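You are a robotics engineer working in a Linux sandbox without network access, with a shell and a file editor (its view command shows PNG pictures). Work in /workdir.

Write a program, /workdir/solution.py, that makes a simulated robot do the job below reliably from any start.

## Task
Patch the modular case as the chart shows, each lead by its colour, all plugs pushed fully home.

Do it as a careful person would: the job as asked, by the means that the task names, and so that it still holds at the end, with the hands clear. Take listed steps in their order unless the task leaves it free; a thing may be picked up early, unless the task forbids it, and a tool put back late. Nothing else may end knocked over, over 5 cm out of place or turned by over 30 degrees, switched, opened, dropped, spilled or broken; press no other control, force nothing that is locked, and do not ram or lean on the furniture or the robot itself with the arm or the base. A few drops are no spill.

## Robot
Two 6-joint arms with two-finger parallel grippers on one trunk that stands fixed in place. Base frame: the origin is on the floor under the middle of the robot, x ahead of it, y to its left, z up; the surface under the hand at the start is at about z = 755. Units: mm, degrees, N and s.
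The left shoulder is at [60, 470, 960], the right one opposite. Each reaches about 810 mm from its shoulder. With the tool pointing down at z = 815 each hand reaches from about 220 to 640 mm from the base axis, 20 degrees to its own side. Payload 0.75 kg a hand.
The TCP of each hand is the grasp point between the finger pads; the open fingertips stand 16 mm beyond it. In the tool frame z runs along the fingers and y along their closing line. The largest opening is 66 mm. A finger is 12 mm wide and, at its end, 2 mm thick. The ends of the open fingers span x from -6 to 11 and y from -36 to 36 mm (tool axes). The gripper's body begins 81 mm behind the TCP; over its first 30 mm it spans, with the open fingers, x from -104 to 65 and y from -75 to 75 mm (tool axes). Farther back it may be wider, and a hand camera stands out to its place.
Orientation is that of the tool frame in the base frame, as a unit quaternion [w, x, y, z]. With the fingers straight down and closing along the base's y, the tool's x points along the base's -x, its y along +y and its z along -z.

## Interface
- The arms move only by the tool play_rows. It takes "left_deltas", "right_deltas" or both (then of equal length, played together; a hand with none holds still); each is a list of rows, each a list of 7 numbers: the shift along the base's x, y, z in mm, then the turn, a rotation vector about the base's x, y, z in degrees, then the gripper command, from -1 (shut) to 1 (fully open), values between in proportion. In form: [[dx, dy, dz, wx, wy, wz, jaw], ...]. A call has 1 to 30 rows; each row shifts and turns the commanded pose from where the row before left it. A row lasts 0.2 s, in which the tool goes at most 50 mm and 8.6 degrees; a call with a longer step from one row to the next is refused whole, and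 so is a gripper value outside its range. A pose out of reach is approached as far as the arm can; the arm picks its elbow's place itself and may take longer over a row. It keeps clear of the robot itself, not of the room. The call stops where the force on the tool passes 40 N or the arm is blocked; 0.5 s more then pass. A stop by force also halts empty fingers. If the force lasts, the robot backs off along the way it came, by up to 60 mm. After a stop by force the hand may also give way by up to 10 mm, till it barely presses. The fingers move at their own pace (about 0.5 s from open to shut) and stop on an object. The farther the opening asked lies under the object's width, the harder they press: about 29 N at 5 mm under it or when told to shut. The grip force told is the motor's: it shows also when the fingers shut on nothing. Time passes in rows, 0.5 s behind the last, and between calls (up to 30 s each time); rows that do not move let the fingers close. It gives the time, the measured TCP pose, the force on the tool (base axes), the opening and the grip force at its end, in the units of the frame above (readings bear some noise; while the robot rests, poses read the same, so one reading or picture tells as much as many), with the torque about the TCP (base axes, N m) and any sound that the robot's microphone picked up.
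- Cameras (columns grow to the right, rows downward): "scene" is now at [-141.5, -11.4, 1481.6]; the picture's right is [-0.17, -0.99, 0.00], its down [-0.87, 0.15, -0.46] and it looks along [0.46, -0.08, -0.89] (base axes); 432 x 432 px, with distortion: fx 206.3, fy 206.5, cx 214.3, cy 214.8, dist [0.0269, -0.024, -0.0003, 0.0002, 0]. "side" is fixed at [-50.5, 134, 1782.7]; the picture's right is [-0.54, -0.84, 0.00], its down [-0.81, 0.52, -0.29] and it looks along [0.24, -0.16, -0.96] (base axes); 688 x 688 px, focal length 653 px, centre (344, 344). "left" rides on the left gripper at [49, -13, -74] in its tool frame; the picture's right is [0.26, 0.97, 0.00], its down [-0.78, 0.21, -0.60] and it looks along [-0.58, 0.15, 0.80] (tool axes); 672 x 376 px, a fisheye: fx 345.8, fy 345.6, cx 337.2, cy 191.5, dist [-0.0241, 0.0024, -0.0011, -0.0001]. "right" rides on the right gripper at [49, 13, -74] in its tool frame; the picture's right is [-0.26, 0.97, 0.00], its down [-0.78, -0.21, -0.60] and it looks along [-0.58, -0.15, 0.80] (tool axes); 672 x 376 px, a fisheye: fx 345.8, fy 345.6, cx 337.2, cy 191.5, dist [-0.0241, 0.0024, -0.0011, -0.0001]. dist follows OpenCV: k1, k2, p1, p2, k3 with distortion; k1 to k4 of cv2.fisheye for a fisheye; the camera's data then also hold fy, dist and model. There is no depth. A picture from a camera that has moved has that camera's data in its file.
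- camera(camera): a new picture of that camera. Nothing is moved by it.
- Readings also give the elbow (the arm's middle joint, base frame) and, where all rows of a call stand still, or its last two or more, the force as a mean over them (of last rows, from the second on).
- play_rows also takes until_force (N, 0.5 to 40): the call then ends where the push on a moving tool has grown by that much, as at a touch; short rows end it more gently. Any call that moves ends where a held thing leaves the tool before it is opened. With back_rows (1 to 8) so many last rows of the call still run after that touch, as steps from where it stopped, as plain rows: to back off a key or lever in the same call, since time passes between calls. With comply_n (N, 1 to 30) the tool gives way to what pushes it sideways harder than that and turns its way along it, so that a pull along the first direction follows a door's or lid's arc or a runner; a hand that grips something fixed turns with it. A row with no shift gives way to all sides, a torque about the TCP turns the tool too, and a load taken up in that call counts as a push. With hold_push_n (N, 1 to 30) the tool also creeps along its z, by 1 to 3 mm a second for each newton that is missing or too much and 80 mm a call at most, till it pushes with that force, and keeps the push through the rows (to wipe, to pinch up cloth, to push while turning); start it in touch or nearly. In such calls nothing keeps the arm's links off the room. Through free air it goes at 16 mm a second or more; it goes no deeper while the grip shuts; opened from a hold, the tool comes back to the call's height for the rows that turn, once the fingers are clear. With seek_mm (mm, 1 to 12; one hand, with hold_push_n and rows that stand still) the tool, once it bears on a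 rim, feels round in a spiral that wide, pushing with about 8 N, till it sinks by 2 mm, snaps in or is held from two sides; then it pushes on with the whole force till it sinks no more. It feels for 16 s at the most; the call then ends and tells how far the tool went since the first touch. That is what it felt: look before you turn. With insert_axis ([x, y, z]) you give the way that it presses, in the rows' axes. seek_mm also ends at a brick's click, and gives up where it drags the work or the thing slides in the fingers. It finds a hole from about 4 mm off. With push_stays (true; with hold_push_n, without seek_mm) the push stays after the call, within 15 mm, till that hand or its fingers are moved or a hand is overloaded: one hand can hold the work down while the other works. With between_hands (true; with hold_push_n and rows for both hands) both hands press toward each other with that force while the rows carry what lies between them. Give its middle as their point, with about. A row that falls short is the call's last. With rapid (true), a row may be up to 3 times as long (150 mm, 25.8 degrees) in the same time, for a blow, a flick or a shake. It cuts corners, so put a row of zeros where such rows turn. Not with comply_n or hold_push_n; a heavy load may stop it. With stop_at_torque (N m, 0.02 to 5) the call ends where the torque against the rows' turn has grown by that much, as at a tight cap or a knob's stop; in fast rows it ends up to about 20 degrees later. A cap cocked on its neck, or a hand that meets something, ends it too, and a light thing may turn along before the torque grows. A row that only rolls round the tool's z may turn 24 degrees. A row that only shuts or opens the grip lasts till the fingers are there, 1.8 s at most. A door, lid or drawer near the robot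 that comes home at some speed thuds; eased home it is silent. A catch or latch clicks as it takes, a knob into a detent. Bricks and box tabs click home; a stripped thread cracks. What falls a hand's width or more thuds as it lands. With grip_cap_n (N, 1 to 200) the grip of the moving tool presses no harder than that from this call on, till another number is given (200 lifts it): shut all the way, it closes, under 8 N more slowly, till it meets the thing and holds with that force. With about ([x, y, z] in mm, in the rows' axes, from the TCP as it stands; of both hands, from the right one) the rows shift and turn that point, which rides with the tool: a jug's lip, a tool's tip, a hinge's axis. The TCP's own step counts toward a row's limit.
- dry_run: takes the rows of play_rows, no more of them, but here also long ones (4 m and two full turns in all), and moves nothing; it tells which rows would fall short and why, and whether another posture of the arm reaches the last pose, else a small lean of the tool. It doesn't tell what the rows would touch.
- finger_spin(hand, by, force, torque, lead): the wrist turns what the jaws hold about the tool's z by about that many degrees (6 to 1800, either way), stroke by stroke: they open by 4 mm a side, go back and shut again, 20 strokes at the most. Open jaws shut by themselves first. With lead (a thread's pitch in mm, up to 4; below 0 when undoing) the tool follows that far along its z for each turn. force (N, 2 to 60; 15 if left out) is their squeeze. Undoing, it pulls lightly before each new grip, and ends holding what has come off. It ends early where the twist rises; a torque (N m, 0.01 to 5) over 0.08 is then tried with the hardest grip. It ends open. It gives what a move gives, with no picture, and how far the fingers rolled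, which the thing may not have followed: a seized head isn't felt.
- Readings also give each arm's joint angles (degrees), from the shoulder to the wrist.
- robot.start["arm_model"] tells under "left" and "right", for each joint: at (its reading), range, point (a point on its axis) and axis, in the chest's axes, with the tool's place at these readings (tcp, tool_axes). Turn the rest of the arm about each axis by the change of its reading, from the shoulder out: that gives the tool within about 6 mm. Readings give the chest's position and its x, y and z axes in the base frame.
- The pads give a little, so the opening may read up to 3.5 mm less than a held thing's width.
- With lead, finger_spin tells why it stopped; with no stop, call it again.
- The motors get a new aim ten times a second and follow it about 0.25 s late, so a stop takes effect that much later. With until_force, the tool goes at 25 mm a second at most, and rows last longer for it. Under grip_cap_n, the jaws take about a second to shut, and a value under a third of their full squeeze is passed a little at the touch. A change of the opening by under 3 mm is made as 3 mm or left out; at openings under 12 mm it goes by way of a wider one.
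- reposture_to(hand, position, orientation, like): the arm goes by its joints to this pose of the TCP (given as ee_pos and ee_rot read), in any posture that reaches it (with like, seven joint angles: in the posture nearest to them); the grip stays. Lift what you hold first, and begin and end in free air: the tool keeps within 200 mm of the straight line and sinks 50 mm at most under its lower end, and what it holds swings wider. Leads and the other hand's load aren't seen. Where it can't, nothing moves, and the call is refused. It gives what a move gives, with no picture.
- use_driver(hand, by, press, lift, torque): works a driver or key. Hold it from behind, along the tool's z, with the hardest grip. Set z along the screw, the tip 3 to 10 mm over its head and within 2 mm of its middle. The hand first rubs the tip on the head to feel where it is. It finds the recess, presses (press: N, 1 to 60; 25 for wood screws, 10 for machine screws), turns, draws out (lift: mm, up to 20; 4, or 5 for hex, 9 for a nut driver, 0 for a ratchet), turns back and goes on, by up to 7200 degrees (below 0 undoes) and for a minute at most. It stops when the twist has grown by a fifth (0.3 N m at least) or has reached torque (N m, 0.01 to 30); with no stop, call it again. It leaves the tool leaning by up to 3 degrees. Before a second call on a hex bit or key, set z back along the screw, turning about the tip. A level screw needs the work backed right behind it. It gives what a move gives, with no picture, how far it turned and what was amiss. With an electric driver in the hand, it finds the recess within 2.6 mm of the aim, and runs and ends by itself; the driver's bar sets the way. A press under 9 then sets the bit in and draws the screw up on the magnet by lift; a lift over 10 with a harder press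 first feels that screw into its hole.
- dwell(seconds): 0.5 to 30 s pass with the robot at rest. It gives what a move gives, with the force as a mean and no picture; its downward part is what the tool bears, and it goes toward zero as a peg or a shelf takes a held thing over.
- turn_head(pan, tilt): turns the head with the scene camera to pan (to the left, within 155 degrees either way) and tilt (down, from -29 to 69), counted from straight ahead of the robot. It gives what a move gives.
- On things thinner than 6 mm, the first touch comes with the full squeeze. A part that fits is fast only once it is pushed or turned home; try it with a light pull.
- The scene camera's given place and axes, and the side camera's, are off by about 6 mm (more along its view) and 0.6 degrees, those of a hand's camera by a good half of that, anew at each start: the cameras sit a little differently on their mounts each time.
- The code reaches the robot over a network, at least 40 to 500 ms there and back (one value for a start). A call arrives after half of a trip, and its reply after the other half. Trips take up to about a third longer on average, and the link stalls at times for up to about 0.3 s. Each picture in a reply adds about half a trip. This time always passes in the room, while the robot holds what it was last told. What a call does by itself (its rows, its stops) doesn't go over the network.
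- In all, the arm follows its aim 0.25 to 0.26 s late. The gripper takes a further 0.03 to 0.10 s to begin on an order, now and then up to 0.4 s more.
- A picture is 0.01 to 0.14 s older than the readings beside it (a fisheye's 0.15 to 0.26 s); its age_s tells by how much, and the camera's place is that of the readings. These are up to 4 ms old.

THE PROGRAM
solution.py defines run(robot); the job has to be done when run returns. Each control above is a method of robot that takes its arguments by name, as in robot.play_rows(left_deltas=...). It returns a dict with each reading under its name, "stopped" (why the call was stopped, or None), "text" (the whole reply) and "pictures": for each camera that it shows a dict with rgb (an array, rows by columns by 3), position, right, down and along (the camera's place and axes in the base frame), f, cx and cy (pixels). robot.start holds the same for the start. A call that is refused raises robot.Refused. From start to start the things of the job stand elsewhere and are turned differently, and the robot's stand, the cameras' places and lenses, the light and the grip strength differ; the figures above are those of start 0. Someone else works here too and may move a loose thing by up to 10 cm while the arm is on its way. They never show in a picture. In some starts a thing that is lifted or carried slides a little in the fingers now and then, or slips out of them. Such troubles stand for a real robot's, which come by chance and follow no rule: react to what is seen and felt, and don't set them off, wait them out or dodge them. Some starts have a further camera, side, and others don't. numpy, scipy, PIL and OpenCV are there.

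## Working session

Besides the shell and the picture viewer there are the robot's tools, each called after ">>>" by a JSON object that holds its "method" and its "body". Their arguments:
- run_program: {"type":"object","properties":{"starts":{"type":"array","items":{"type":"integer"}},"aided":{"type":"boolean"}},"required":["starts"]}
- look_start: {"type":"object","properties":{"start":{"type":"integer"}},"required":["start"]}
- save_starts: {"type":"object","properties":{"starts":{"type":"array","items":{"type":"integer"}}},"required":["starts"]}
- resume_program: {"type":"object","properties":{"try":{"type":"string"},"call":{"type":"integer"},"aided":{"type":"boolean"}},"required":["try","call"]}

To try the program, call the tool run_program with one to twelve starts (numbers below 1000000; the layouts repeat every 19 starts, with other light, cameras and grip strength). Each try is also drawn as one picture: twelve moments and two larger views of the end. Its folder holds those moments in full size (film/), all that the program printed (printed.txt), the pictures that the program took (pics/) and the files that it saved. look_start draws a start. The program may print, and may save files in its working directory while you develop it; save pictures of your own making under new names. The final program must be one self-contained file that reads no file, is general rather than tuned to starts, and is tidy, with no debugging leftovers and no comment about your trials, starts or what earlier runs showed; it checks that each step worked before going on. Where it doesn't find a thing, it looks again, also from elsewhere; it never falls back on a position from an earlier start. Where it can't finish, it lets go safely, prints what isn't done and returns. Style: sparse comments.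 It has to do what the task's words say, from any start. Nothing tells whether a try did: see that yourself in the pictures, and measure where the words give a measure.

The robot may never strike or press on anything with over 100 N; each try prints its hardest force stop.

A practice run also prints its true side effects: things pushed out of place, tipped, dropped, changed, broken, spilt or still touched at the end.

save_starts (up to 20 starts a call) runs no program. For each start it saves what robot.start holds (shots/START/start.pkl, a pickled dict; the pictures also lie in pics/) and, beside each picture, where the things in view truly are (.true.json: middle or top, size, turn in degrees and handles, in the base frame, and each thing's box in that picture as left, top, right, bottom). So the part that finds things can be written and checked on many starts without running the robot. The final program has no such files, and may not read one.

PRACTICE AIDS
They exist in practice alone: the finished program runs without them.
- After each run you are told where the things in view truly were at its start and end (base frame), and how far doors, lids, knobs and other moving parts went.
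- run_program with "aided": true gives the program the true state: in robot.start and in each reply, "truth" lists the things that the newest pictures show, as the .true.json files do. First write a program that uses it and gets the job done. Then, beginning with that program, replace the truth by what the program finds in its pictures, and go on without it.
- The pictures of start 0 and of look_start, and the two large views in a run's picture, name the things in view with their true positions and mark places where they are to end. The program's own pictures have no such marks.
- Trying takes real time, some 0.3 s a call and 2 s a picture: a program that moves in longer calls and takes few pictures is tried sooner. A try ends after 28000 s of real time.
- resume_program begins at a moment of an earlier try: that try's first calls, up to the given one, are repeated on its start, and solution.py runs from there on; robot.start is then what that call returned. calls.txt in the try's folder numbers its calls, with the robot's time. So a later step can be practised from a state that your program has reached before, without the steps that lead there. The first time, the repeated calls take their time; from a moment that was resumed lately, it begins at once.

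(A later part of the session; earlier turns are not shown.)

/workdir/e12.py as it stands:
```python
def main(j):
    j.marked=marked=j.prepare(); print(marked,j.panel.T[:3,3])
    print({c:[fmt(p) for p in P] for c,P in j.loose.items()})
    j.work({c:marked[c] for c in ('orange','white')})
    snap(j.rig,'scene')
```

>>> {"method": "run_program", "body": {"starts": [0,12,7,18], "aided": true}}

```text
start 0: the program ran to its end; ended at 385 s after 309 calls; force stops 0; side effects: none; picture: runs/013_start0/film.png
truly, at the start (base frame, mm): red modular lead middle [273.0, 301.0, 758.0]; red modular plug middle [271.0, 194.0, 762.0], turned 57.0 degrees; red modular plug middle [307.0, 199.0, 762.0], turned -180.0 degrees; white modular lead middle [267.0, -413.0, 758.0]; white modular plug middle [254.0, -306.0, 762.0], turned 143.0 degrees; white modular plug middle [290.0, -308.0, 762.0], turned 36.0 degrees; green modular lead middle [360.0, 297.0, 758.0]; green modular plug middle [342.0, 190.0, 762.0], turned 11.0 degrees; green modular plug middle [378.0, 190.0, 762.0], turned 167.0 degrees; blue modular lead middle [336.0, -408.0, 758.0]; blue modular plug middle [328.0, -301.0, 762.0], turned 159.0 degrees; blue modular plug middle [364.0, -304.0, 762.0], turned 50.0 degrees; orange modular lead middle [434.0, 315.0, 758.0]; orange modular plug middle [416.0, 209.0, 762.0], turned 12.0 degrees; orange modular plug middle [452.0, 208.0, 762.0], turned 173.0 degrees; purple modular lead middle [434.0, -417.0, 758.0]
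truly, at the end (base frame, mm): red modular lead middle [273.0, 301.0, 758.0]; red modular plug middle [271.0, 194.0, 762.0], turned 57.0 degrees; red modular plug middle [307.0, 199.0, 762.0], turned -180.0 degrees; white modular lead middle [291.0, -17.0, 921.0]; white modular plug middle [287.0, 11.0, 831.0], turned -151.0 degrees; white modular plug middle [329.0, -30.0, 824.0], turned 69.0 degrees; green modular lead middle [360.0, 297.0, 758.0]; green modular plug middle [342.0, 190.0, 762.0], turned 11.0 degrees; green modular plug middle [378.0, 190.0, 762.0], turned 146.0 degrees; blue modular lead middle [336.0, -408.0, 758.0]; blue modular plug middle [328.0, -301.0, 762.0], turned 161.0 degrees; blue modular plug middle [364.0, -304.0, 762.0], turned 45.0 degrees; orange modular lead middle [278.0, -118.0, 911.0]; orange modular plug middle [287.0, -190.0, 817.0], turned -6.0 degrees; orange modular plug middle [287.0, -30.0, 825.0], turned 100.0 degrees; purple modular lead middle [434.0, -417.0, 758.0]
ok sim 384.9 wall 598

start 12: the program ran to its end; ended at 251 s after 124 calls; force stops 0; side effects: none; picture: runs/013_start12/film.png
truly, at the start (base frame, mm): red modular lead middle [361.0, 382.0, 758.0]; red modular plug middle [347.0, 276.0, 762.0], turned 55.0 degrees; red modular plug middle [383.0, 277.0, 762.0], turned 173.0 degrees; white modular lead middle [362.0, -367.0, 758.0]; white modular plug middle [350.0, -260.0, 762.0], turned 152.0 degrees; white modular plug middle [386.0, -262.0, 762.0], turned 23.0 degrees; green modular lead middle [479.0, 378.0, 758.0]; green modular plug middle [446.0, 275.0, 762.0], turned 10.0 degrees; green modular plug middle [482.0, 270.0, 762.0], turned 152.0 degrees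; blue modular lead middle [466.0, -348.0, 758.0]; blue modular plug middle [437.0, -245.0, 762.0], turned 169.0 degrees; blue modular plug middle [473.0, -241.0, 762.0], turned 28.0 degrees; orange modular lead middle [534.0, 365.0, 758.0]; orange modular plug middle [516.0, 259.0, 762.0], turned 13.0 degrees; orange modular plug middle [552.0, 258.0, 762.0], turned 172.0 degrees; purple modular lead middle [534.0, -367.0, 758.0]
truly, at the end (base frame, mm): red modular lead middle [361.0, 382.0, 758.0]; red modular plug middle [347.0, 276.0, 762.0], turned 55.0 degrees; red modular plug middle [383.0, 277.0, 762.0], turned 173.0 degrees; white modular lead middle [362.0, -367.0, 758.0]; white modular plug middle [350.0, -260.0, 762.0], turned 152.0 degrees; white modular plug middle [386.0, -262.0, 762.0], turned 23.0 degrees; green modular lead middle [479.0, 378.0, 758.0]; green modular plug middle [446.0, 275.0, 762.0], turned 10.0 degrees; green modular plug middle [482.0, 270.0, 762.0], turned 152.0 degrees; blue modular lead middle [466.0, -348.0, 758.0]; blue modular plug middle [437.0, -245.0, 762.0], turned 169.0 degrees; blue modular plug middle [473.0, -241.0, 762.0], turned 28.0 degrees; orange modular lead middle [534.0, 365.0, 758.0]; orange modular plug middle [516.0, 259.0, 762.0], turned 13.0 degrees; orange modular plug middle [552.0, 258.0, 762.0], turned 172.0 degrees; purple modular lead middle [534.0, -367.0, 758.0]
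SETBACK the plug is no longer where it was seen sim 250.2 wall 196

start 7: the program ran to its end; ended at 87 s after 55 calls; force stops 0; side effects: none; picture: runs/013_start7/film.png
truly, at the start (base frame, mm): red modular lead middle [274.0, 157.0, 758.0]; red modular plug middle [261.0, 50.0, 762.0], turned 148.0 degrees; red modular plug middle [297.0, 52.0, 762.0], turned 174.0 degrees; white modular lead middle [277.0, -555.0, 758.0]; white modular plug middle [272.0, -448.0, 762.0], turned 149.0 degrees; white modular plug middle [308.0, -452.0, 762.0], turned 20.0 degrees; green modular lead middle [360.0, 156.0, 758.0]; green modular plug middle [340.0, 50.0, 762.0], turned 11.0 degrees; green modular plug middle [376.0, 49.0, 762.0], turned 166.0 degrees; blue modular lead middle [360.0, -546.0, 758.0]; blue modular plug middle [342.0, -440.0, 762.0], turned 165.0 degrees; blue modular plug middle [378.0, -440.0, 762.0], turned 18.0 degrees; orange modular lead middle [434.0, 165.0, 758.0]; orange modular plug middle [416.0, 59.0, 762.0], turned 12.0 degrees; orange modular plug middle [452.0, 58.0, 762.0], turned 173.0 degrees; purple modular lead middle [434.0, -567.0, 758.0]
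truly, at the end (base frame, mm): red modular lead middle [274.0, 157.0, 758.0]; red modular plug middle [261.0, 50.0, 762.0], turned 148.0 degrees; red modular plug middle [297.0, 52.0, 762.0], turned 174.0 degrees; white modular lead middle [277.0, -555.0, 758.0]; white modular plug middle [272.0, -448.0, 762.0], turned 149.0 degrees; white modular plug middle [308.0, -452.0, 762.0], turned 20.0 degrees; green modular lead middle [360.0, 156.0, 758.0]; green modular plug middle [340.0, 50.0, 762.0], turned 11.0 degrees; green modular plug middle [376.0, 49.0, 762.0], turned 166.0 degrees; blue modular lead middle [360.0, -546.0, 758.0]; blue modular plug middle [342.0, -440.0, 762.0], turned 165.0 degrees; blue modular plug middle [378.0, -440.0, 762.0], turned 18.0 degrees; orange modular lead middle [434.0, 165.0, 758.0]; orange modular plug middle [416.0, 59.0, 762.0], turned 12.0 degrees; orange modular plug middle [452.0, 58.0, 762.0], turned 173.0 degrees; purple modular lead middle [434.0, -567.0, 758.0]
SETBACK the panel was not seen well enough sim 86.5 wall 84

start 18: the program ran to its end; ended at 450 s after 337 calls; force stops 0; side effects: none; picture: runs/013_start18/film.png
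truly, at the start (base frame, mm): red modular lead middle [297.0, 302.0, 758.0]; red modular plug middle [257.0, 202.0, 762.0], turned 131.0 degrees; red modular plug middle [292.0, 194.0, 762.0], turned 159.0 degrees; white modular lead middle [250.0, -403.0, 758.0]; white modular plug middle [251.0, -295.0, 762.0], turned 146.0 degrees; white modular plug middle [286.0, -302.0, 762.0], turned 17.0 degrees; green modular lead middle [360.0, 297.0, 758.0]; green modular plug middle [342.0, 190.0, 762.0], turned 11.0 degrees; green modular plug middle [378.0, 190.0, 762.0], turned 167.0 degrees; blue modular lead middle [347.0, -389.0, 758.0]; blue modular plug middle [334.0, -282.0, 762.0], turned 160.0 degrees; blue modular plug middle [370.0, -283.0, 762.0], turned 20.0 degrees; orange modular lead middle [434.0, 315.0, 758.0]; orange modular plug middle [416.0, 209.0, 762.0], turned 12.0 degrees; orange modular plug middle [452.0, 208.0, 762.0], turned 173.0 degrees; purple modular lead middle [434.0, -417.0, 758.0]
truly, at the end (base frame, mm): red modular lead middle [297.0, 302.0, 758.0]; red modular plug middle [257.0, 202.0, 762.0], turned 131.0 degrees; red modular plug middle [292.0, 194.0, 762.0], turned 159.0 degrees; white modular lead middle [292.0, -2.0, 926.0]; white modular plug middle [278.0, 20.0, 830.0], turned -132.0 degrees; white modular plug middle [320.0, -21.0, 823.0], turned 88.0 degrees; green modular lead middle [360.0, 297.0, 758.0]; green modular plug middle [342.0, 190.0, 762.0], turned 19.0 degrees; green modular plug middle [378.0, 190.0, 762.0], turned 171.0 degrees; blue modular lead middle [347.0, -389.0, 758.0]; blue modular plug middle [334.0, -282.0, 762.0], turned 160.0 degrees; blue modular plug middle [370.0, -283.0, 762.0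], turned 20.0 degrees; orange modular lead middle [314.0, -101.0, 854.0]; orange modular plug middle [277.0, -21.0, 825.0], turned 121.0 degrees; orange modular plug middle [274.0, -180.0, 823.0], turned -100.0 degrees; purple modular lead middle [434.0, -417.0, 758.0]
ok sim 449.7 wall 674
```

```bash
cd /workdir; ls runs/013_start0 | head -30; sed 's/\[ */[/g; s/  */ /g' runs/013_start0/out.txt | cut -c1-210 | sed -n 3,95p
```

```text
calls.txt
ck_113.pkl
ck_144.pkl
ck_175.pkl
ck_190.pkl
ck_231.pkl
ck_277.pkl
ck_65.pkl
ck_80.pkl
film
film.png
log.pkl
out.txt
pics
printed.txt
solution.py
steps.pkl
#65 t=98 p19 state orange [] []
#72 t=108 p21 lying [0.63 c=[455.3 217. 764.1] ax=[-0.0, -1.0, 0.0]] | T z=762 err=[3.3 -1. 2.1] tilt 90.0/90 dir 0.1
#73 t=109 p21 down 9 [0.4 0.3 8.9 -0. -0.1 0.1] [1.6 -1.5 3.4]
#74 t=110 p21 down 4 [-0.2 -1.2 4.8 0.1 -0.1 0.2] [3.1 -0.7 4.2]
#75 t=111 p21 down 1.5 [1.8 0.2 1.7 -0. -0.4 -0.4] [-11.7 3.8 2.9]
#76 t=112 p21 down 0 [-1.4 -0.8 -0.1 -0.2 0.3 0.4] [4.8 -0.7 3.3]
#80 t=115 p22 held l 0.61 n1 slant 67.2 c=[1.6 0. 10.6] tip=[43.1 -0. 28.1] (alone 0.61 67.2 0.0) w=12.5 | T z=808 err=[3.8 -1.9 3.5] tilt 91.8/90 dir 2.7
#80 t=115 p22 state orange ['l'] []
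#85 t=123 p22 pivot [2.2 1.7 -2.6 0.9 0.2 0.4] [9.6 -7.6 -2.6]
#88 t=125 p23 held l 0.65 n1 slant 25.0 c=[3.1 0.2 9.4] tip=[22.1 0.2 50.2] (alone 0.65 25.0 0.0) w=12.7 | T z=825 err=[2.6 -1.1 1.8] tilt 24.5/25 dir 1.1
#94 t=139 p24 hanging [0.59 c=[165.4 12.4 916.7] ax=[0.02, 0.11, -0.99]] | T z=904 err=[19.5 -13.6 2.8] tilt 6.3/6 [20.3 18.4 21.1]
#96 t=141 p25 hanging [0.58 c=[165.6 6.1 917.2] ax=[0.02, 0.08, -1.0]] | T z=904 err=[7.8 -13.2 3.3] tilt 4.6/3 [20.5 12.1 21.6]
#99 t=145 p26 near [0.26 c=[165.6 6.1 917.2] ax=[0.02, 0.08, -1.0]] | T z=903 err=[10.8 -12.1 4.3] tilt 4.6/3
#102 t=147 p27 near [0.68 c=[159.6 17.6 914.2] ax=[-0.03, 0.05, -1.0]] | T z=903 err=[3.3 0.1 1.2] tilt 3.4/3
#108 t=154 p28 there [0.63 c=[159.9 16.5 914.8] ax=[-0.03, 0.06, -1.0]] | T z=903 err=[3.6 -0.9 1.9] tilt 4.0/3 [4.7 15. 16.8] 1.0
#112 t=160 p29 held r 0.65 n1 slant 25.7 c=[4. 0.4 15.8] tip=[23.6 1.1 56.4] (alone 0.65 25.7 0.0) w=12.7 | T z=936 err=[3.1 -0.7 1.3] tilt 0.7/1 dir 0.7
#113 t=160 p30 held l 0.66 n2 slant 25.4 c=[3. 0.3 9.6] tip=[22.3 0. 50.2] (alone 0.67 25.5 0.1) w=12.7 | T z=943 err=[2.4 -0.7 -1.4] tilt 0.6/1 dir 0.6
#113 t=160 p30 state orange ['l', 'r'] []
#113 t=160 p30 insert left orange (0, 3) -70 17.567150652677924 True
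#115 t=165 p30 lower 25 [0.3 2.4 24.1] [2.2 -3.6 5.5] [-1. 1. 1. 1. -1. -1.]
#117 t=166 p31 held l 0.66 n3 slant 25.8 c=[2.7 0.3 10. ] tip=[22.3 0.1 50.5] (alone 0.69 26.2 0.3) w=12.7 | T z=866 err=[2.4 -0.7 -0.2] tilt 0.6/1 dir 2.2
#117 t=166 p31 drift 11 [-0. -0.2 0.3]
#118 t=168 p31 lower 10 [-0.7 0.3 9.1] [2.5 -3.6 4.9] [1. 1. 1. 1. -1. -1.]
#120 t=169 p32 held l 0.66 n3 slant 25.8 c=[2.5 0.3 10.2] tip=[22.2 0.1 50.7] (alone 0.65 25.7 0.2) w=12.7 | T z=851 err=[3.7 -1.7 -0.3] tilt 0.2/1 dir 0.2
#120 t=169 p32 drift 10 [-0.4 -0.1 -0.1]
#121 t=170 p32 lower 6 [-0.1 0.3 5.9] [1.3 -4.1 4.7] [-1. 1. 1. 1. -1. -1.]
#122 t=171 p32 lower 3 [1. 0.9 2.8] [2.1 -3. 4.5] [1. 1. 1. -1. -1. -1.]
#123 t=172 p32 lower 2 [-2.4 -0.7 1.5] [0.4 -3.3 5.1] [1. 1. 1. 1. -1. 1.]
#124 t=173 p32 lower 1.5 [1.7 1.6 -0.8] [-2.2 3.6 2.2] [-1. 1. 1. -1. -1. 1.]
#125 t=174 p32 lower 1 [-1.4 0.5 -0.9] [-0.3 1.8 -4.8] [1. -1. 1. 1. -1. -1.]
#126 t=174 p32 lower 1 [0.6 -1. 1.9] [-1.8 4.4 -6.1] [-1. -1. -1. 1. 1. -1.]
#127 t=176 p32 lower -6 [0.9 0. -3.7] [1.1 -4.6 5.5] [-1. 1. 1. 1. -1. -1.]
#129 t=177 p33 held l 0.66 n3 slant 26.4 c=[2.4 0.3 10.5] tip=[22.4 0.2 50.8] (alone 0.66 26.5 0.1) w=12.7 | T z=839 err=[4.1 -1.7 -0.7] tilt 0.2/1 dir 0.2
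#129 t=177 p33 entered 3.8999817196548747
#130 t=178 p33 push 15 [0.7 0.2 -11.7] [2.1 -2.7 6.5] 
#131 t=180 p33 push 22 [0.6 -0.7 -17.3] [-4. 12.7 4.7] 
#132 t=181 p33 push 27 [1.6 -2.5 -17.5] [-2.4 9.8 10.5] 
#133 t=182 p33 push 30 [2. -2.7 -18.3] [-0.1 1.5 16.4] 
#134 t=183 p33 push 32 [1.9 -2.7 -18.3] [-4.1 12.5 13. ] 
#135 t=185 p33 push 34 [2.1 -3. -18.4] [-7.9 20.4 18.3] 
#136 t=186 p33 push 36 [2.6 -4.5 -19. ] [-6.4 15.7 17.6] 
#138 t=188 p34 held l 0.57 n1 slant 31.5 c=[2.9 0.4 9. ] tip=[26.4 0.1 47.3] (alone 0.57 31.5 0.0) w=12.7 | T z=825 err=[4.4 -1.2 -0.7] tilt 3.2/2 dir 1.6
#142 t=192 p35 standing [0.57 c=[290.5 -31.5 833.5] ax=[-0.0, 0.01, -1.0]] | T z=825 err=[3.5 -1.4 -1.5] tilt 0.8/1 dir 2.5 [0.2 -0.2 -18.7]
#144 t=197 p35 state orange ['r'] [(0, 3)]
#144 t=197 p35 insert right orange (0, 7) 90 19.0 True
#146 t=201 p35 lower 25 [-2.4 -0.6 25. ] [1.6 0.8 4.2] [1. 1. 1. 1. -1. -1.]
#148 t=202 p36 held r 0.62 n2 slant 26.4 c=[3.4 0.1 17. ] tip=[23.4 0.7 57.4] (alone 0.62 26.8 1.1) w=12.7 | T z=866 err=[2.8 -0.1 -0.7] tilt 0.6/1 dir 1.1
#148 t=202 p36 drift 13 [0.6 -0.5 0.4]
#149 t=204 p36 lower 10 [1.4 -0.3 9.7] [0.5 0.8 4.8] [-1. 1. 1. 1. -1. -1.]
#151 t=204 p37 held r 0.60 n3 slant 26.8 c=[3.2 0. 17.6] tip=[23.4 0.6 57.8] (alone 0.57 27.4 0.6) w=12.7 | T z=851 err=[2.7 -0.5 -0.3] tilt 0.5/0 dir 0.5
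#151 t=204 p37 drift 12 [0.5 -0.2 0.2]
#152 t=206 p37 lower 6 [0.2 -0.6 5.8] [2.4 1. 5.2] [-1. 1. 1. 1. -1. -1.]
#153 t=207 p37 lower 3 [0.7 -1.1 3.6] [1.6 1.4 6.2] [-1. 1. 1. 1. -1. -1.]
#154 t=208 p37 lower 2 [-1.6 2.6 2.5] [-5.7 -5.3 3.1] [1. 1. -1. 1. 1. -1.]
#155 t=208 p37 lower 1.5 [1.3 -0.5 1.7] [8.8 6.6 -4.2] [1. -1. 1. -1. -1. 1.]
#156 t=209 p37 lower 1 [1.1 0.8 1.7] [9.4 8.4 -2.9] [-1. -1. 1. 1. -1. -1.]
#157 t=210 p37 lower 1 [0.8 -0.7 0.5] [-7.3 -5.2 0.3] [-1. 1. -1. -1. 1. 1.]
#158 t=211 p37 lower -6 [-0.4 0.3 -5.6] [3.3 1.3 5.6] [1. 1. 1. 1. -1. -1.]
#160 t=212 p38 held r 0.59 n3 slant 26.6 c=[2.8 -0.1 18.2] tip=[23. 0.1 58.4] (alone 0.61 25.9 0.4) w=12.7 | T z=837 err=[3.2 0.1 -1.2] tilt 0.6/1 dir 1.4
#160 t=212 p38 entered 5.931182237298003
#161 t=214 p38 push 15 [0.5 0.8 -13.4] [-1.5 -0.5 8.9] 
#162 t=215 p38 push 22 [0.1 1. -19.3] [-1.7 -4. 10.5] 
#163 t=216 p38 push 27 [1. 3.2 -20.8] [0.5 -2.8 18.3] 
#164 t=217 p38 push 30 [1.3 3.7 -21.1] [-3.2 -6.7 21. ] 
#165 t=218 p38 push 32 [0.5 2.7 -25. ] [-4.7 -3.2 14.7] 
#166 t=220 p38 push 34 [0.9 3.4 -25.9] [-17.2 -14.2 22.7] 
#167 t=221 p38 push 36 [0.8 3.6 -27.2] [-2.2 -6.6 23. ] 
#169 t=222 p39 held r 0.54 n1 slant 49.5 c=[6.9 0.6 15.5] tip=[41. 3.5 44.7] (alone 0.54 49.5 0.0) w=12.7 | T z=817 err=[1.7 -6.6 -1.2] tilt 21.7/1 dir 20.0
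#173 t=226 p40 standing [0.56 c=[289.5 -190.4 826.5] ax=[-0.0, 0.01, -1.0]] | T z=817 err=[2.4 -0.3 -0.5] tilt 0.8/1 dir 2.5 [-0.1 0.8 -25.3]
#175 t=230 p40 state white [] []
#182 t=240 p42 lying [0.66 c=[291.6 -318.4 762. ] ax=[0.04, 1.0, 0.0]] | T z=762 err=[2. -0.4 0. ] tilt 90.0/90 dir 0.5
#183 t=241 p42 down 9 [1.2 2.9 9.7 0.2 -0.1 -0. ] [-6.7 -3.5 5.9]
#184 t=242 p42 down 4 [-1.2 -1.5 4. -0.1 0.3 -0.4] [2.4 0.7 4.9]
#185 t=243 p42 down 1.5 [-0. 0.2 1.5 -0. -0.1 0.1] [-7.4 -2.7 5.7]
#186 t=244 p42 down 0 [1.2 0.7 -1.2 -0. -0.1 0.3] [-6.1 -2.9 5.8]
#190 t=248 p43 held r 0.65 n1 slant 64.7 c=[2.1 0.3 10.9] tip=[42.7 0. 30.2] (alone 0.65 64.7 0.0) w=12.5 | T z=810 err=[2. -0.8 0.3] tilt 90.1/90 dir 0.4
#190 t=248 p43 state white ['r'] []
#195 t=255 p43 pivot [-0.8 -3. -1.9 -1.2 0.9 -0.3] [9.1 3.8 -3.2]
#198 t=257 p44 held r 0.65 n1 slant 29.0 c=[2.3 0.3 9.3] tip=[24.1 -0.4 48.6] (alone 0.65 29.0 0.0) w=12.7 | T z=827 err=[2.4 -0.7 0.4] tilt 27.5/28 dir 1.5
#204 t=272 p45 hanging [0.62 c=[141.5 10. 917.2] ax=[-0.04, -0.01, -1.0]] | T z=905 err=[-3.9 16.9 2.2] tilt 2.4/2 [-4.2 5.2 17.1]
#206 t=273 p46 hanging [0.57 c=[151.1 -1.3 915.2] ax=[-0.01, -0.04, -1.0]] | T z=904 err=[5. 4.3 1.2] tilt 2.5/2 dir 0.9 [5.3 -6.1 15. ]
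#208 t=275 p47 hanging [0.57 c=[153.7 -6.5 914.8] ax=[0.02, -0.09, -1.0]] | T z=904 err=[4.9 2.6 0.9] tilt 5.3/2 dir 3.5 [7.9 -11.3 14.7]
#210 t=277 p48 hanging [0.58 c=[153.6 -10.4 913.2] ax=[0.01, -0.08, -1.0]] | T z=903 err=[2.8 1.9 0.3] tilt 4.5/3 [7.9 -15.2 13.1]
#212 t=279 p49 hanging [0.59 c=[151.7 -8.7 912.9] ax=[0.0, -0.06, -1.0]] | T z=903 err=[2.7 2.6 -0.1] tilt 3.6/3 [6. -13.6 12.8]
#214 t=281 p50 hanging [0.60 c=[151.6 -8.4 913.1] ax=[0.0, -0.06, -1.0]] | T z=903 err=[2.6 3. 0.1] tilt 3.7/3 [5.9 -13.2 13. ]
#217 t=284 p51 near [0.51 c=[152.9 -10.4 913. ] ax=[-0.01, -0.05, -1.0]] | T z=903 err=[3.8 1. 0. ] tilt 3.2/3
#220 t=287 p52 near [0.64 c=[152. -10.2 912.6] ax=[-0.0, -0.05, -1.0]] | T z=903 err=[3. 1.3 -0.3] tilt 3.1/3
#226 t=293 p53 there [0.63 c=[152.1 -10.9 913.1] ax=[-0.01, -0.05, -1.0]] | T z=903 err=[3. 0.6 0.1] tilt 2.9/3 [1.9 -12.4 16.9] -1.0
#230 t=299 p54 held l 0.69 n1 slant 26.8 c=[-0.2 0.2 17.1] tip=[20. -1. 57.3] (alone 0.69 26.8 0.0) w=12.7 | T z=942 err=[2.4 0.1 -1.2] tilt 0.8/1 dir 0.8
#231 t=299 p55 held r 0.66 n2 slant 28.6 c=[2.5 0.3 9. ] tip=[24.1 0. 48.5] (alone 0.71 28.7 0.2) w=12.7 | T z=940 err=[3.4 -1.2 1.3] tilt 2.4/4 dir 1.8
#231 t=299 p55 state white ['r', 'l'] []
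#231 t=299 p55 insert right white (1, 3) 80 15.429415744040085 True
#233 t=304 p55 lower 25 [-2.3 -1.2 26.6] [1.7 2.8 5.3] [1. 1. 1. 1. -1. -1.]
```

View /workdir/runs/013_start0/film.png

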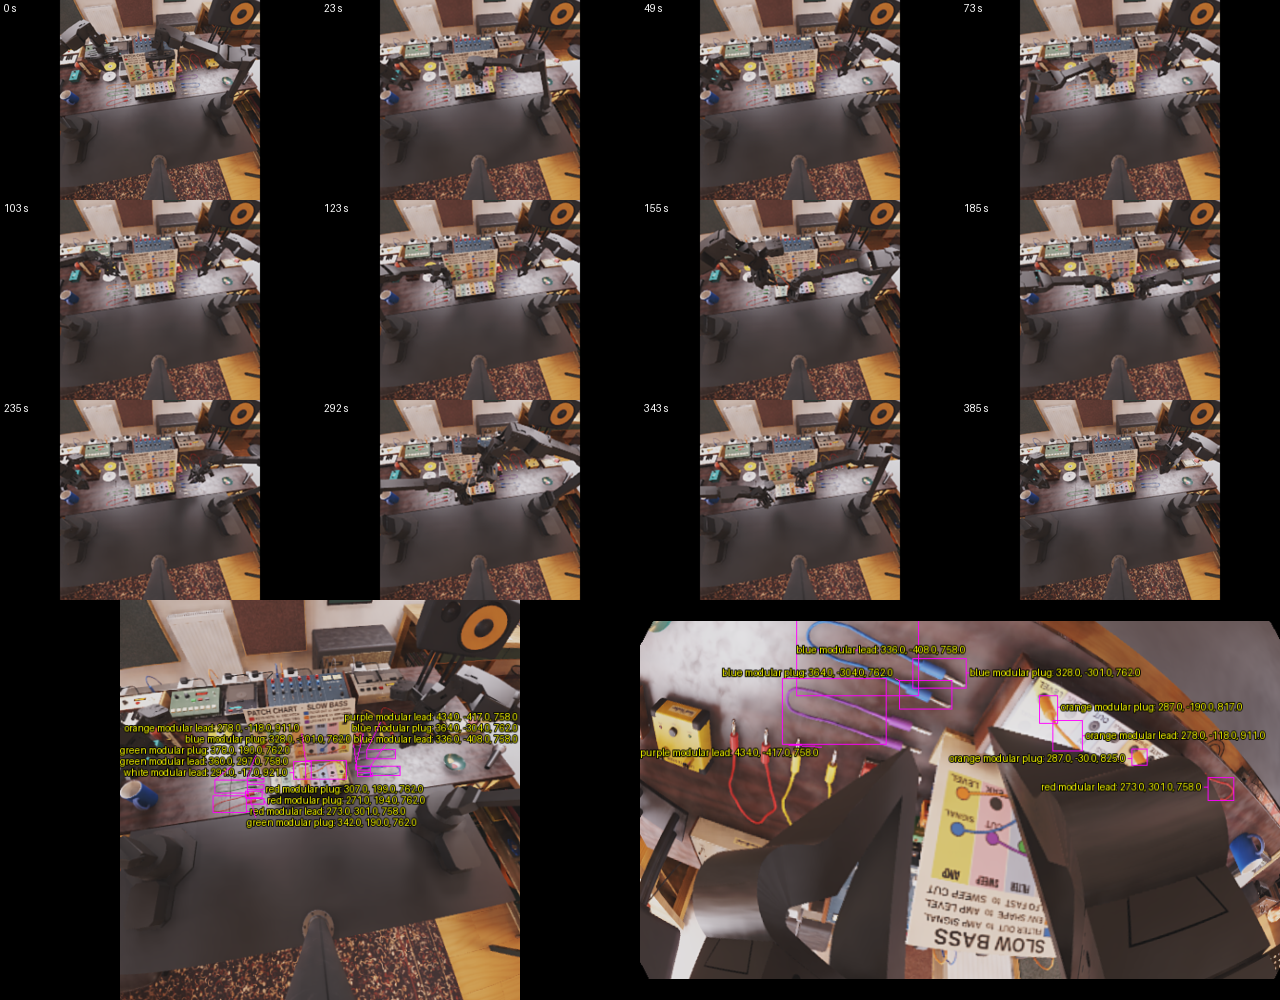

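```bash
cd /workdir && ls && wc -l src/*.py dev.py e12.py && cat src/a_base.py && cat src/c_arm.py
```

```text
an2.py
ba0.pkl
ba0.py
cal.pkl
dev.py
dev2.py
devlib.py
e1.py
e10.py
e11.py
e12.py
e2.py
e3.py
e4.py
e5.py
e6.py
e7.py
e8.py
e9.py
geo.py
held.py
mk.sh
mont.py
pics
plot.py
runs
sh.py
shots
solution.py
src
start0
t1.py
t10.py
t11.py
t12.py
t13.py
t14.py
t15.py
t16.py
t17.py
t18.py
t2.py
t3.py
t4.py
t5.py
t6.py
t7.py
t8.py
t9.py
tl.py
v
  184 src/a_base.py
  185 src/b_panel.py
  259 src/c_arm.py
  224 src/d_plug.py
   55 src/e_chart.py
   66 src/f_site.py
  408 src/g_job.py
   97 dev.py
    5 e12.py
 1483 total
import copy
import itertools

import cv2
import numpy as np
from scipy.spatial.transform import Rotation

SIDES = ("left", "right")
UP = np.array([0.0, 0.0, 1.0])
RANDOM = np.random.default_rng(0)


class Setback(Exception):
    """A step did not work; the state of the job says how to go on."""


def unit(v):
    v = np.asarray(v, float)
    return v / np.maximum(np.linalg.norm(v, axis=-1, keepdims=True), 1e-12)


def norm(v):
    return float(np.linalg.norm(v))


def turn(degrees):
    return Rotation.from_rotvec(np.radians(degrees)).as_matrix()


def turn_of(R):
    return np.degrees(Rotation.from_matrix(R).as_rotvec())


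def angle(a, b):
    return float(np.degrees(np.arccos(np.clip(unit(a) @ unit(b), -1, 1))))


def pose(R, p):
    T = np.eye(4)
    u, _, v = np.linalg.svd(R)
    T[:3, :3], T[:3, 3] = u @ v, p
    return T


def inv(T):
    return pose(T[:3, :3].T, -T[:3, :3].T @ T[:3, 3])


def apply(T, points):
    return np.asarray(points, float) @ T[:3, :3].T + T[:3, 3]


def nudged(T, step):
    """T shifted by step[:3] and turned about its own origin by step[3:]."""
    return pose(turn(step[3:]) @ T[:3, :3], T[:3, 3] + step[:3])


def shifted(T, by):
    return pose(T[:3, :3], T[:3, 3] + by)


def gap(T, origin):
    return np.r_[T[:3, 3] - origin[:3, 3], turn_of(T[:3, :3] @ origin[:3, :3].T)]


def slopes(function, x, step=0.01):
    value = function(x)
    return value, np.stack([(function(x + d) - value) / step for d in np.eye(len(x)) * step], 1)


def search(rate, levers, first, size, seeds=1, rounds=9):
    """Cross-entropy search for the z (unit normal prior) with the best rate(z, tolerance in mm)."""
    count = len(levers)
    z = RANDOM.standard_normal((first, count))
    z = z[np.argsort(0.003 * (z ** 2).sum(1) - rate(z, norm(levers) / 2))]
    results = []
    while len(results) < seeds and len(z):
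        mean, root = z[0], np.eye(count) * 0.6
        z = z[np.linalg.norm(z - mean, axis=1) > 1.2]
        for k in range(1, rounds + 1):
            tries = mean + RANDOM.standard_normal((size, count)) @ root.T
            tolerance = norm(root * levers[:, None]) * min(0.4, 1 - k / rounds)
            best = tries[np.argsort(0.003 * (tries ** 2).sum(1) - rate(tries, tolerance))[:size // 10]]
            root = np.linalg.cholesky((best - mean).T @ (best - mean) / len(best) + 0.08 * root @ root.T)
            mean = best.mean(0)
        results.append((float(rate(mean[None], 0)[0]), mean))
    return max(results, key=lambda result: result[0])


class View:
    """A picture with its lens and its pose T (x right, y down, z ahead)."""

    def __init__(self, shot):
        self.rgb = np.ascontiguousarray(shot["rgb"][..., :3])
        self.T = pose(np.array([shot["right"], shot["down"], shot["along"]]).T, shot["position"])
        self.expected, self.slack, self.spread = self.T, (15.0, 4.0), None
        self.f = np.array([shot["f"], shot.get("fy", shot["f"])])
        self.c = np.array([shot["cx"], shot["cy"]])
        self.fisheye = shot.get("model") == "fisheye"
        k = list(shot.get("dist", [0] * 5))
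        self.k = k[:4] if self.fisheye else [k[0], k[1], k[4], 0]

    @property
    def eye(self):
        return self.T[:3, 3]

    def _stretch(self, t):
        t2, k = t * t, self.k
        return 1 + t2 * (k[0] + t2 * (k[1] + t2 * (k[2] + t2 * k[3])))

    def project(self, points, T=None):
        T = self.T if T is None else T
        X = (points - T[:3, 3]) @ T[:3, :3]
        r = np.maximum(np.hypot(X[..., 0], X[..., 1]), 1e-9)
        t = np.minimum(np.arctan2(r, X[..., 2]), 1.5 if self.fisheye else 1.05)
        t = t if self.fisheye else np.tan(t)
        return X[..., :2] * (t * self._stretch(t) / r)[..., None] * self.f + self.c

    def rays(self, pixels):
        m = (np.asarray(pixels, float) - self.c) / self.f
        t = d = np.maximum(np.linalg.norm(m, axis=-1, keepdims=True), 1e-9)
        for _ in range(6):
            t = d / self._stretch(t)
        t = t if self.fisheye else np.arctan(t)
        return np.concatenate([m * np.sin(t) / d, np.cos(t)], -1) @ self.T[:3, :3].T

    def inside(self, pixels, margin=2):
        size = np.array(self.rgb.shape[1::-1])
        return np.all((pixels >= margin) & (pixels <= size - 1 - margin), -1)

    def sample(self, pixels, image=None):
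        image = self.rgb if image is None else image
        uv = np.asarray(pixels, np.float32)
        flat = uv.reshape(-1, uv.shape[-2], 2)
        out = cv2.remap(image, flat, None, cv2.INTER_LINEAR, borderMode=cv2.BORDER_REPLICATE)
        return out.reshape(uv.shape[:-1] + image.shape[2:])


class Sheet:
    """A raster on the plane z = 0 of a frame: rows run along -x, columns along -y."""

    def __init__(self, T, x_range, y_range, step):
        self.T, self.step = T, step
        self.corner = np.array([x_range[1], y_range[1]], float)
        self.shape = (int((x_range[1] - x_range[0]) / step) + 1, int((y_range[1] - y_range[0]) / step) + 1)

    def world(self, cells):
        xy = self.corner - np.asarray(cells, float) * self.step
        return apply(self.T, np.concatenate([xy, np.zeros_like(xy[..., :1])], -1))

    def cell(self, xy):
        return (self.corner - np.asarray(xy, float)[..., :2]) / self.step

    def render(self, view, image=None):
        """The view laid onto the sheet, and where the view covers it."""
        rows, cols = (np.arange(n // 4 + 2) * 4 + 1.5 - 4 for n in np.add(self.shape, 4))
        uv = view.project(self.world(np.stack(np.meshgrid(rows, cols, indexing="ij"), -1)))
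        uv = cv2.resize(uv.astype(np.float32), None, fx=4, fy=4)[4:4 + self.shape[0], 4:4 + self.shape[1]]
        return view.sample(uv, image), view.inside(uv)


def peaks(score, floor, apart, most):
    """Sub-pixel local maxima of a score map as (row, column, value), best first."""
    top = (score >= cv2.dilate(score, np.ones((apart, apart), np.uint8))) & (score > floor)
    top[[0, -1]] = top[:, [0, -1]] = False
    r, c = np.nonzero(top)
    order = np.argsort(-score[r, c])[:most]
    r, c = r[order], c[order]
    s = score[r, c]
    dr = (score[r + 1, c] - score[r - 1, c]) / (2 * (2 * s - score[r + 1, c] - score[r - 1, c]) + 1e-9)
    dc = (score[r, c + 1] - score[r, c - 1]) / (2 * (2 * s - score[r, c + 1] - score[r, c - 1]) + 1e-9)
    return np.stack([r + dr, c + dc, s], 1)


def fit_view(view, points, pixels):
    """Sets the view's pose and its covariance so that the points fall on the pixels; gives the misses."""
    x, prior = np.zeros(6), np.diag(np.repeat(view.slack, 3) ** -2.0)
    for noise in (6.0, 4.0, 2.0, 1.0, 0.6, 0.6):
        miss, J = slopes(lambda x: (view.project(points, nudged(view.expected, x)) - pixels).ravel(), x)
        weighted = J.T / (noise ** 2 + 0.2 * miss ** 2)
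        view.spread = np.linalg.inv(weighted @ J + prior)
        x -= view.spread @ (weighted @ miss + prior @ x)
    view.T = nudged(view.expected, x)
    return np.linalg.norm(view.project(points) - pixels, axis=1)


JOINTS = [0, 1, 3, 4, 5, 6]
DOWN = np.diag([-1.0, 1.0, -1.0])
FULL_OPENING = 66.0
STICTION = np.array([0.25, 1.0, 0.55, 0.35, 0.35, 0.3])


def facing(azimuth, tilt=0.0, lean=0.0):
    """Tool axes with the fingers tilted toward an azimuth and the camera trailing."""
    return turn([0, 0, azimuth]) @ turn([lean, 0, 0]) @ turn([0, -tilt, 0]) @ DOWN


def bearing(v):
    return float(np.degrees(np.arctan2(v[1], v[0])))


def wrapped(degrees):
    return (degrees + 180) % 360 - 180


class Chain:
    def __init__(self, start, side):
        model = start["arm_model"][side]
        chest = pose(np.array(start["chest axes"]).T, start["chest position"])
        self.rest = np.array(model["at"])[JOINTS]
        self.limits = np.array(model["range"])[JOINTS]
        self.points = apply(chest, np.array(model["point"])[JOINTS])
        self.axes = unit(np.array(model["axis"])[JOINTS] @ chest[:3, :3].T)
        self.tool = chest @ pose(np.array(model["tool_axes"]).T, model["tcp"])
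        self.shoulder = self.points[1]

    def forward(self, q, jacobian=False):
        R, t, points, axes = np.eye(3), np.zeros(3), [], []
        for r, point, axis in zip(turn(self.axes * (q - self.rest)[:, None]), self.points, self.axes):
            points.append(R @ point + t)
            axes.append(R @ axis)
            t = t + R @ (point - r @ point)
            R = R @ r
        T = np.eye(4)
        T[:3, :3], T[:3, 3] = R @ self.tool[:3, :3], R @ self.tool[:3, 3] + t
        if not jacobian:
            return T
        axes = np.array(axes)
        return T, np.vstack([np.radians(np.cross(axes, T[:3, 3] - points).T), axes.T])

    def inverse(self, T, q):
        q, weight = np.array(q, float), np.repeat([1.0, 3.0], 3)
        for _ in range(30):
            now, J = self.forward(q, True)
            error, J = gap(T, now) * weight, J * weight[:, None]
            if np.abs(error).max() < 0.02:
                break
            step = np.linalg.solve(J.T @ J + 0.02 * np.eye(6), J.T @ error)
            q += step * min(1, 25 / np.abs(step).max())
        return q

    def stretch(self, T):
        """Distance from the shoulder to the wrist when the tool is at T."""
        return norm(apply(T, [0, 0, -200]) - self.shoulder)

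    def posture(self, T):
        """Joint angles for T with the elbow up and the wrist bent down; None if there are none."""
        if self.stretch(T) > 594:
            return None
        spin = self.axes[0, 2]
        out = bearing(apply(T, [0, 0, -200]) - self.shoulder)
        roll = wrapped(out - bearing(T[:3, 1]) + 90)
        q = np.array([spin * out, 5, 110, 0, 70, spin * roll])
        q = wrapped(self.inverse(T, q))
        if q[4] < 0:
            q = wrapped(self.inverse(T, q * [1, 1, 1, 1, -1, 1] + [0, 0, 0, 180, 0, 180]))
        within = np.all(q > self.limits[:, 0] + 4) and np.all(q < self.limits[:, 1] - 4)
        return q if within and np.abs(gap(T, self.forward(q))).max() < 0.5 else None


class Arm:
    """q: joint readings; bias: what the cameras showed them to be off by; aim: the commanded angles."""

    def __init__(self, start, side):
        self.side, self.sign = side, 1 if side == "left" else -1
        self.chain = Chain(start, side)
        self.bias = np.zeros(6)
        self.opening = FULL_OPENING
        self.read(start)
        self.aim = self.q.copy()
        self.heading = np.zeros(6)
        self.mount = inv(self.reading) @ View(start["pictures"][side]).T

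    def read(self, reply):
        w, x, y, z = reply[self.side + "_ee_rot"]
        self.reading = pose(Rotation.from_quat([x, y, z, w]).as_matrix(), reply[self.side + "_ee_pos"])
        self.q = self.chain.inverse(self.reading, np.array(reply[self.side + "_joint angles"])[JOINTS])
        self.force = np.array(reply[self.side + "_ft_force"])
        self.width = reply[self.side + "_gripper_width"]

    @property
    def T(self):
        return self.chain.forward(self.q + self.bias)

    def route(self, goal):
        """The poses on the way to the goal, by fraction: a straight line, turning the way the joints allow."""
        start, q = self.T, self.q + self.bias
        whole = gap(goal, start)
        end = self.chain.posture(goal) if norm(whole[3:]) > 60 else None
        if end is None:
            return lambda s: nudged(start, whole * s)
        return lambda s: pose(self.chain.forward(q + (end - q) * s)[:3, :3], start[:3, 3] + whole[:3] * s)

    def aims(self, poses):
        """Commands that lead through the poses, each joint led ahead by its stiction."""
        at, aim, aims = self.q, self.aim, []
        q = self.q + self.bias
        for T in poses:
            q = self.chain.inverse(T, q)
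            step = q - self.bias - at
            moves = np.abs(step) > 0.04
            self.heading = np.where(moves, np.sign(step), self.heading)
            at = at + step * moves
            aim = np.where(moves, at + STICTION * self.heading, aim)
            aims.append(aim)
        return aims

    def rows(self, aims):
        poses = [self.chain.forward(q) for q in [self.aim] + aims]
        return [np.r_[gap(b, a), self.opening / 33 - 1] for a, b in zip(poses, poses[1:])]


class Rig:
    def __init__(self, robot):
        self.robot = robot
        self.left, self.right = (Arm(robot.start, side) for side in SIDES)
        self.arms = (self.left, self.right)
        self.reply = robot.start
        self.resting, self.heard = False, ""

    def other(self, arm):
        return self.right if arm is self.left else self.left

    def _take(self, reply):
        self.reply = reply
        for arm in self.arms:
            arm.read(reply)

    def play(self, aims, **options):
        """Plays joint commands; False if the robot fell short or stopped at a touch that was asked for."""
        rows = {arm: np.array(arm.rows(aims[arm])) for arm in aims}
        size = np.max([np.maximum(np.linalg.norm(r[:, :3], axis=1) / 49, np.linalg.norm(r[:, 3:6], axis=1) / 8.5)
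                       for r in rows.values()], 0)
        parts = np.maximum(np.ceil(size), 1).astype(int)
        for arm, r in rows.items():
            r[:, :6] /= parts[:, None]
            rows[arm] = np.repeat(r, parts, 0).tolist()
        self.resting = False
        for first in range(0, parts.sum(), 30):
            self._take(self.robot.play_rows(**{arm.side + "_deltas": r[first:first + 30] for arm, r in rows.items()},
                                            **options))
            self.heard += "".join(line for line in self.reply["text"].splitlines() if line.startswith("heard"))
            stopped = self.reply["stopped"]
            if stopped or "out of reach" in self.reply["text"]:
                for arm in aims:
                    arm.aim = arm.q.copy()
                if stopped and ("until_force" not in options or "left the tool" in self.reply["text"]):
                    raise Setback(f"the robot stopped: {stopped}")
                return False
        for arm in aims:
            arm.aim = aims[arm][-1]
        return True

    def follow(self, paths, free=True, **options):
        before = {arm: arm.q for arm in paths}
        done = self.play({arm: arm.aims(poses) for arm, poses in paths.items()}, **options)
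        for arm in paths if done and free else ():
            arm.aim = np.where(np.abs(arm.q - before[arm]) > 0.4, arm.q + STICTION * arm.heading,
                               np.clip(arm.aim, arm.q - STICTION, arm.q + STICTION))
        return done

    def move(self, goals, speed=30.0, spin=7.0, eased=False, **options):
        """Moves hands to poses at so many mm and degrees a row."""
        routes = {arm: arm.route(goal) for arm, goal in goals.items()}
        rows = 1.0
        for route in routes.values():
            steps = np.array([gap(route(s + 0.125), route(s)) for s in np.arange(0, 1, 0.125)])
            rows = max(rows, 8 * np.linalg.norm(steps[:, :3], axis=1).max() / speed,
                       8 * np.linalg.norm(steps[:, 3:], axis=1).max() / spin)
        share = np.linspace(0, 1, int(np.ceil(rows * (1.5 if eased else 1))) + 1)[1:]
        if eased:
            share = (1 - np.cos(np.pi * share)) / 2
        return self.follow({arm: [route(s) for s in share] for arm, route in routes.items()}, **options)

    def shift(self, arm, by, **options):
        return self.move({arm: shifted(arm.T, by)}, **options)

    def settle(self, arm, goal, within=1.0, tries=3, **options):
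        """Moves, and corrects until the readings are at the goal."""
        for _ in range(tries):
            if not self.move({arm: goal}, **options):
                return False
            if norm(gap(goal, arm.T)[:3]) < within:
                break
        return True

    def jaws(self, arm, opening):
        arm.opening = opening
        self.play({arm: [arm.aim] * 3})

    def wait(self, seconds):
        self._take(self.robot.dwell(seconds=seconds))
        self.resting = True

    def picture(self, camera):
        if not self.resting:
            self.wait(0.5)
        return View(self.robot.camera(camera=camera)["pictures"][camera])

    def look(self, arm):
        view = self.picture(arm.side)
        view.T = view.expected = arm.T @ arm.mount
        view.arm, view.q, view.width = arm, arm.q, arm.width
        return view


class Calibration:
    """A Kalman filter for the case's frame, the arms' joint offsets and their cameras' mounts."""

    CASE = [10, 10, 3, 0.05, 0.05, 1.5]
    ARM = [1, 0.7, 0.8, 2.5, 1.7, 3, 2.5, 2.5, 2.5, 0.3, 0.3, 0.3]
    NOISE = np.diag(np.repeat([0.4, 0.1], 3) ** 2)

    def __init__(self, panel, arms):
        self.panel, self.arms = panel, arms
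        self.case, self.mounts = panel.T, [arm.mount for arm in arms]
        self.x = np.zeros(30)
        self.P = np.diag(np.r_[self.CASE, self.ARM, self.ARM] ** 2)

    def _camera(self, view, x):
        i = self.arms.index(view.arm)
        own = x[6 + 12 * i:18 + 12 * i]
        return view.arm.chain.forward(view.q + own[:6]) @ nudged(self.mounts[i], own[6:])

    def predict(self, view):
        view.T = view.expected = self._camera(view, self.x)

    def add(self, view):
        """Takes in a view that the panel has corrected; False if it contradicts the earlier ones."""
        seen, x = inv(self.panel.T) @ view.T, self.x
        for _ in range(3):
            miss, H = slopes(lambda x: gap(self._camera(view, x), nudged(self.case, x[:6]) @ seen), x)
            surprise = H @ (x - self.x) - miss
            weight = np.linalg.inv(H @ self.P @ H.T + view.spread + self.NOISE)
            gain = self.P @ H.T @ weight
            x = self.x + gain @ surprise
        if surprise @ weight @ surprise > 60:
            return False
        self.x, self.P = x, self.P - gain @ H @ self.P
        self.panel.T = nudged(self.case, x[:6])
        for arm, mount, own in zip(self.arms, self.mounts, x[6:].reshape(2, 12)):
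            arm.bias, arm.mount = own[:6], nudged(mount, own[6:])
        return True
```

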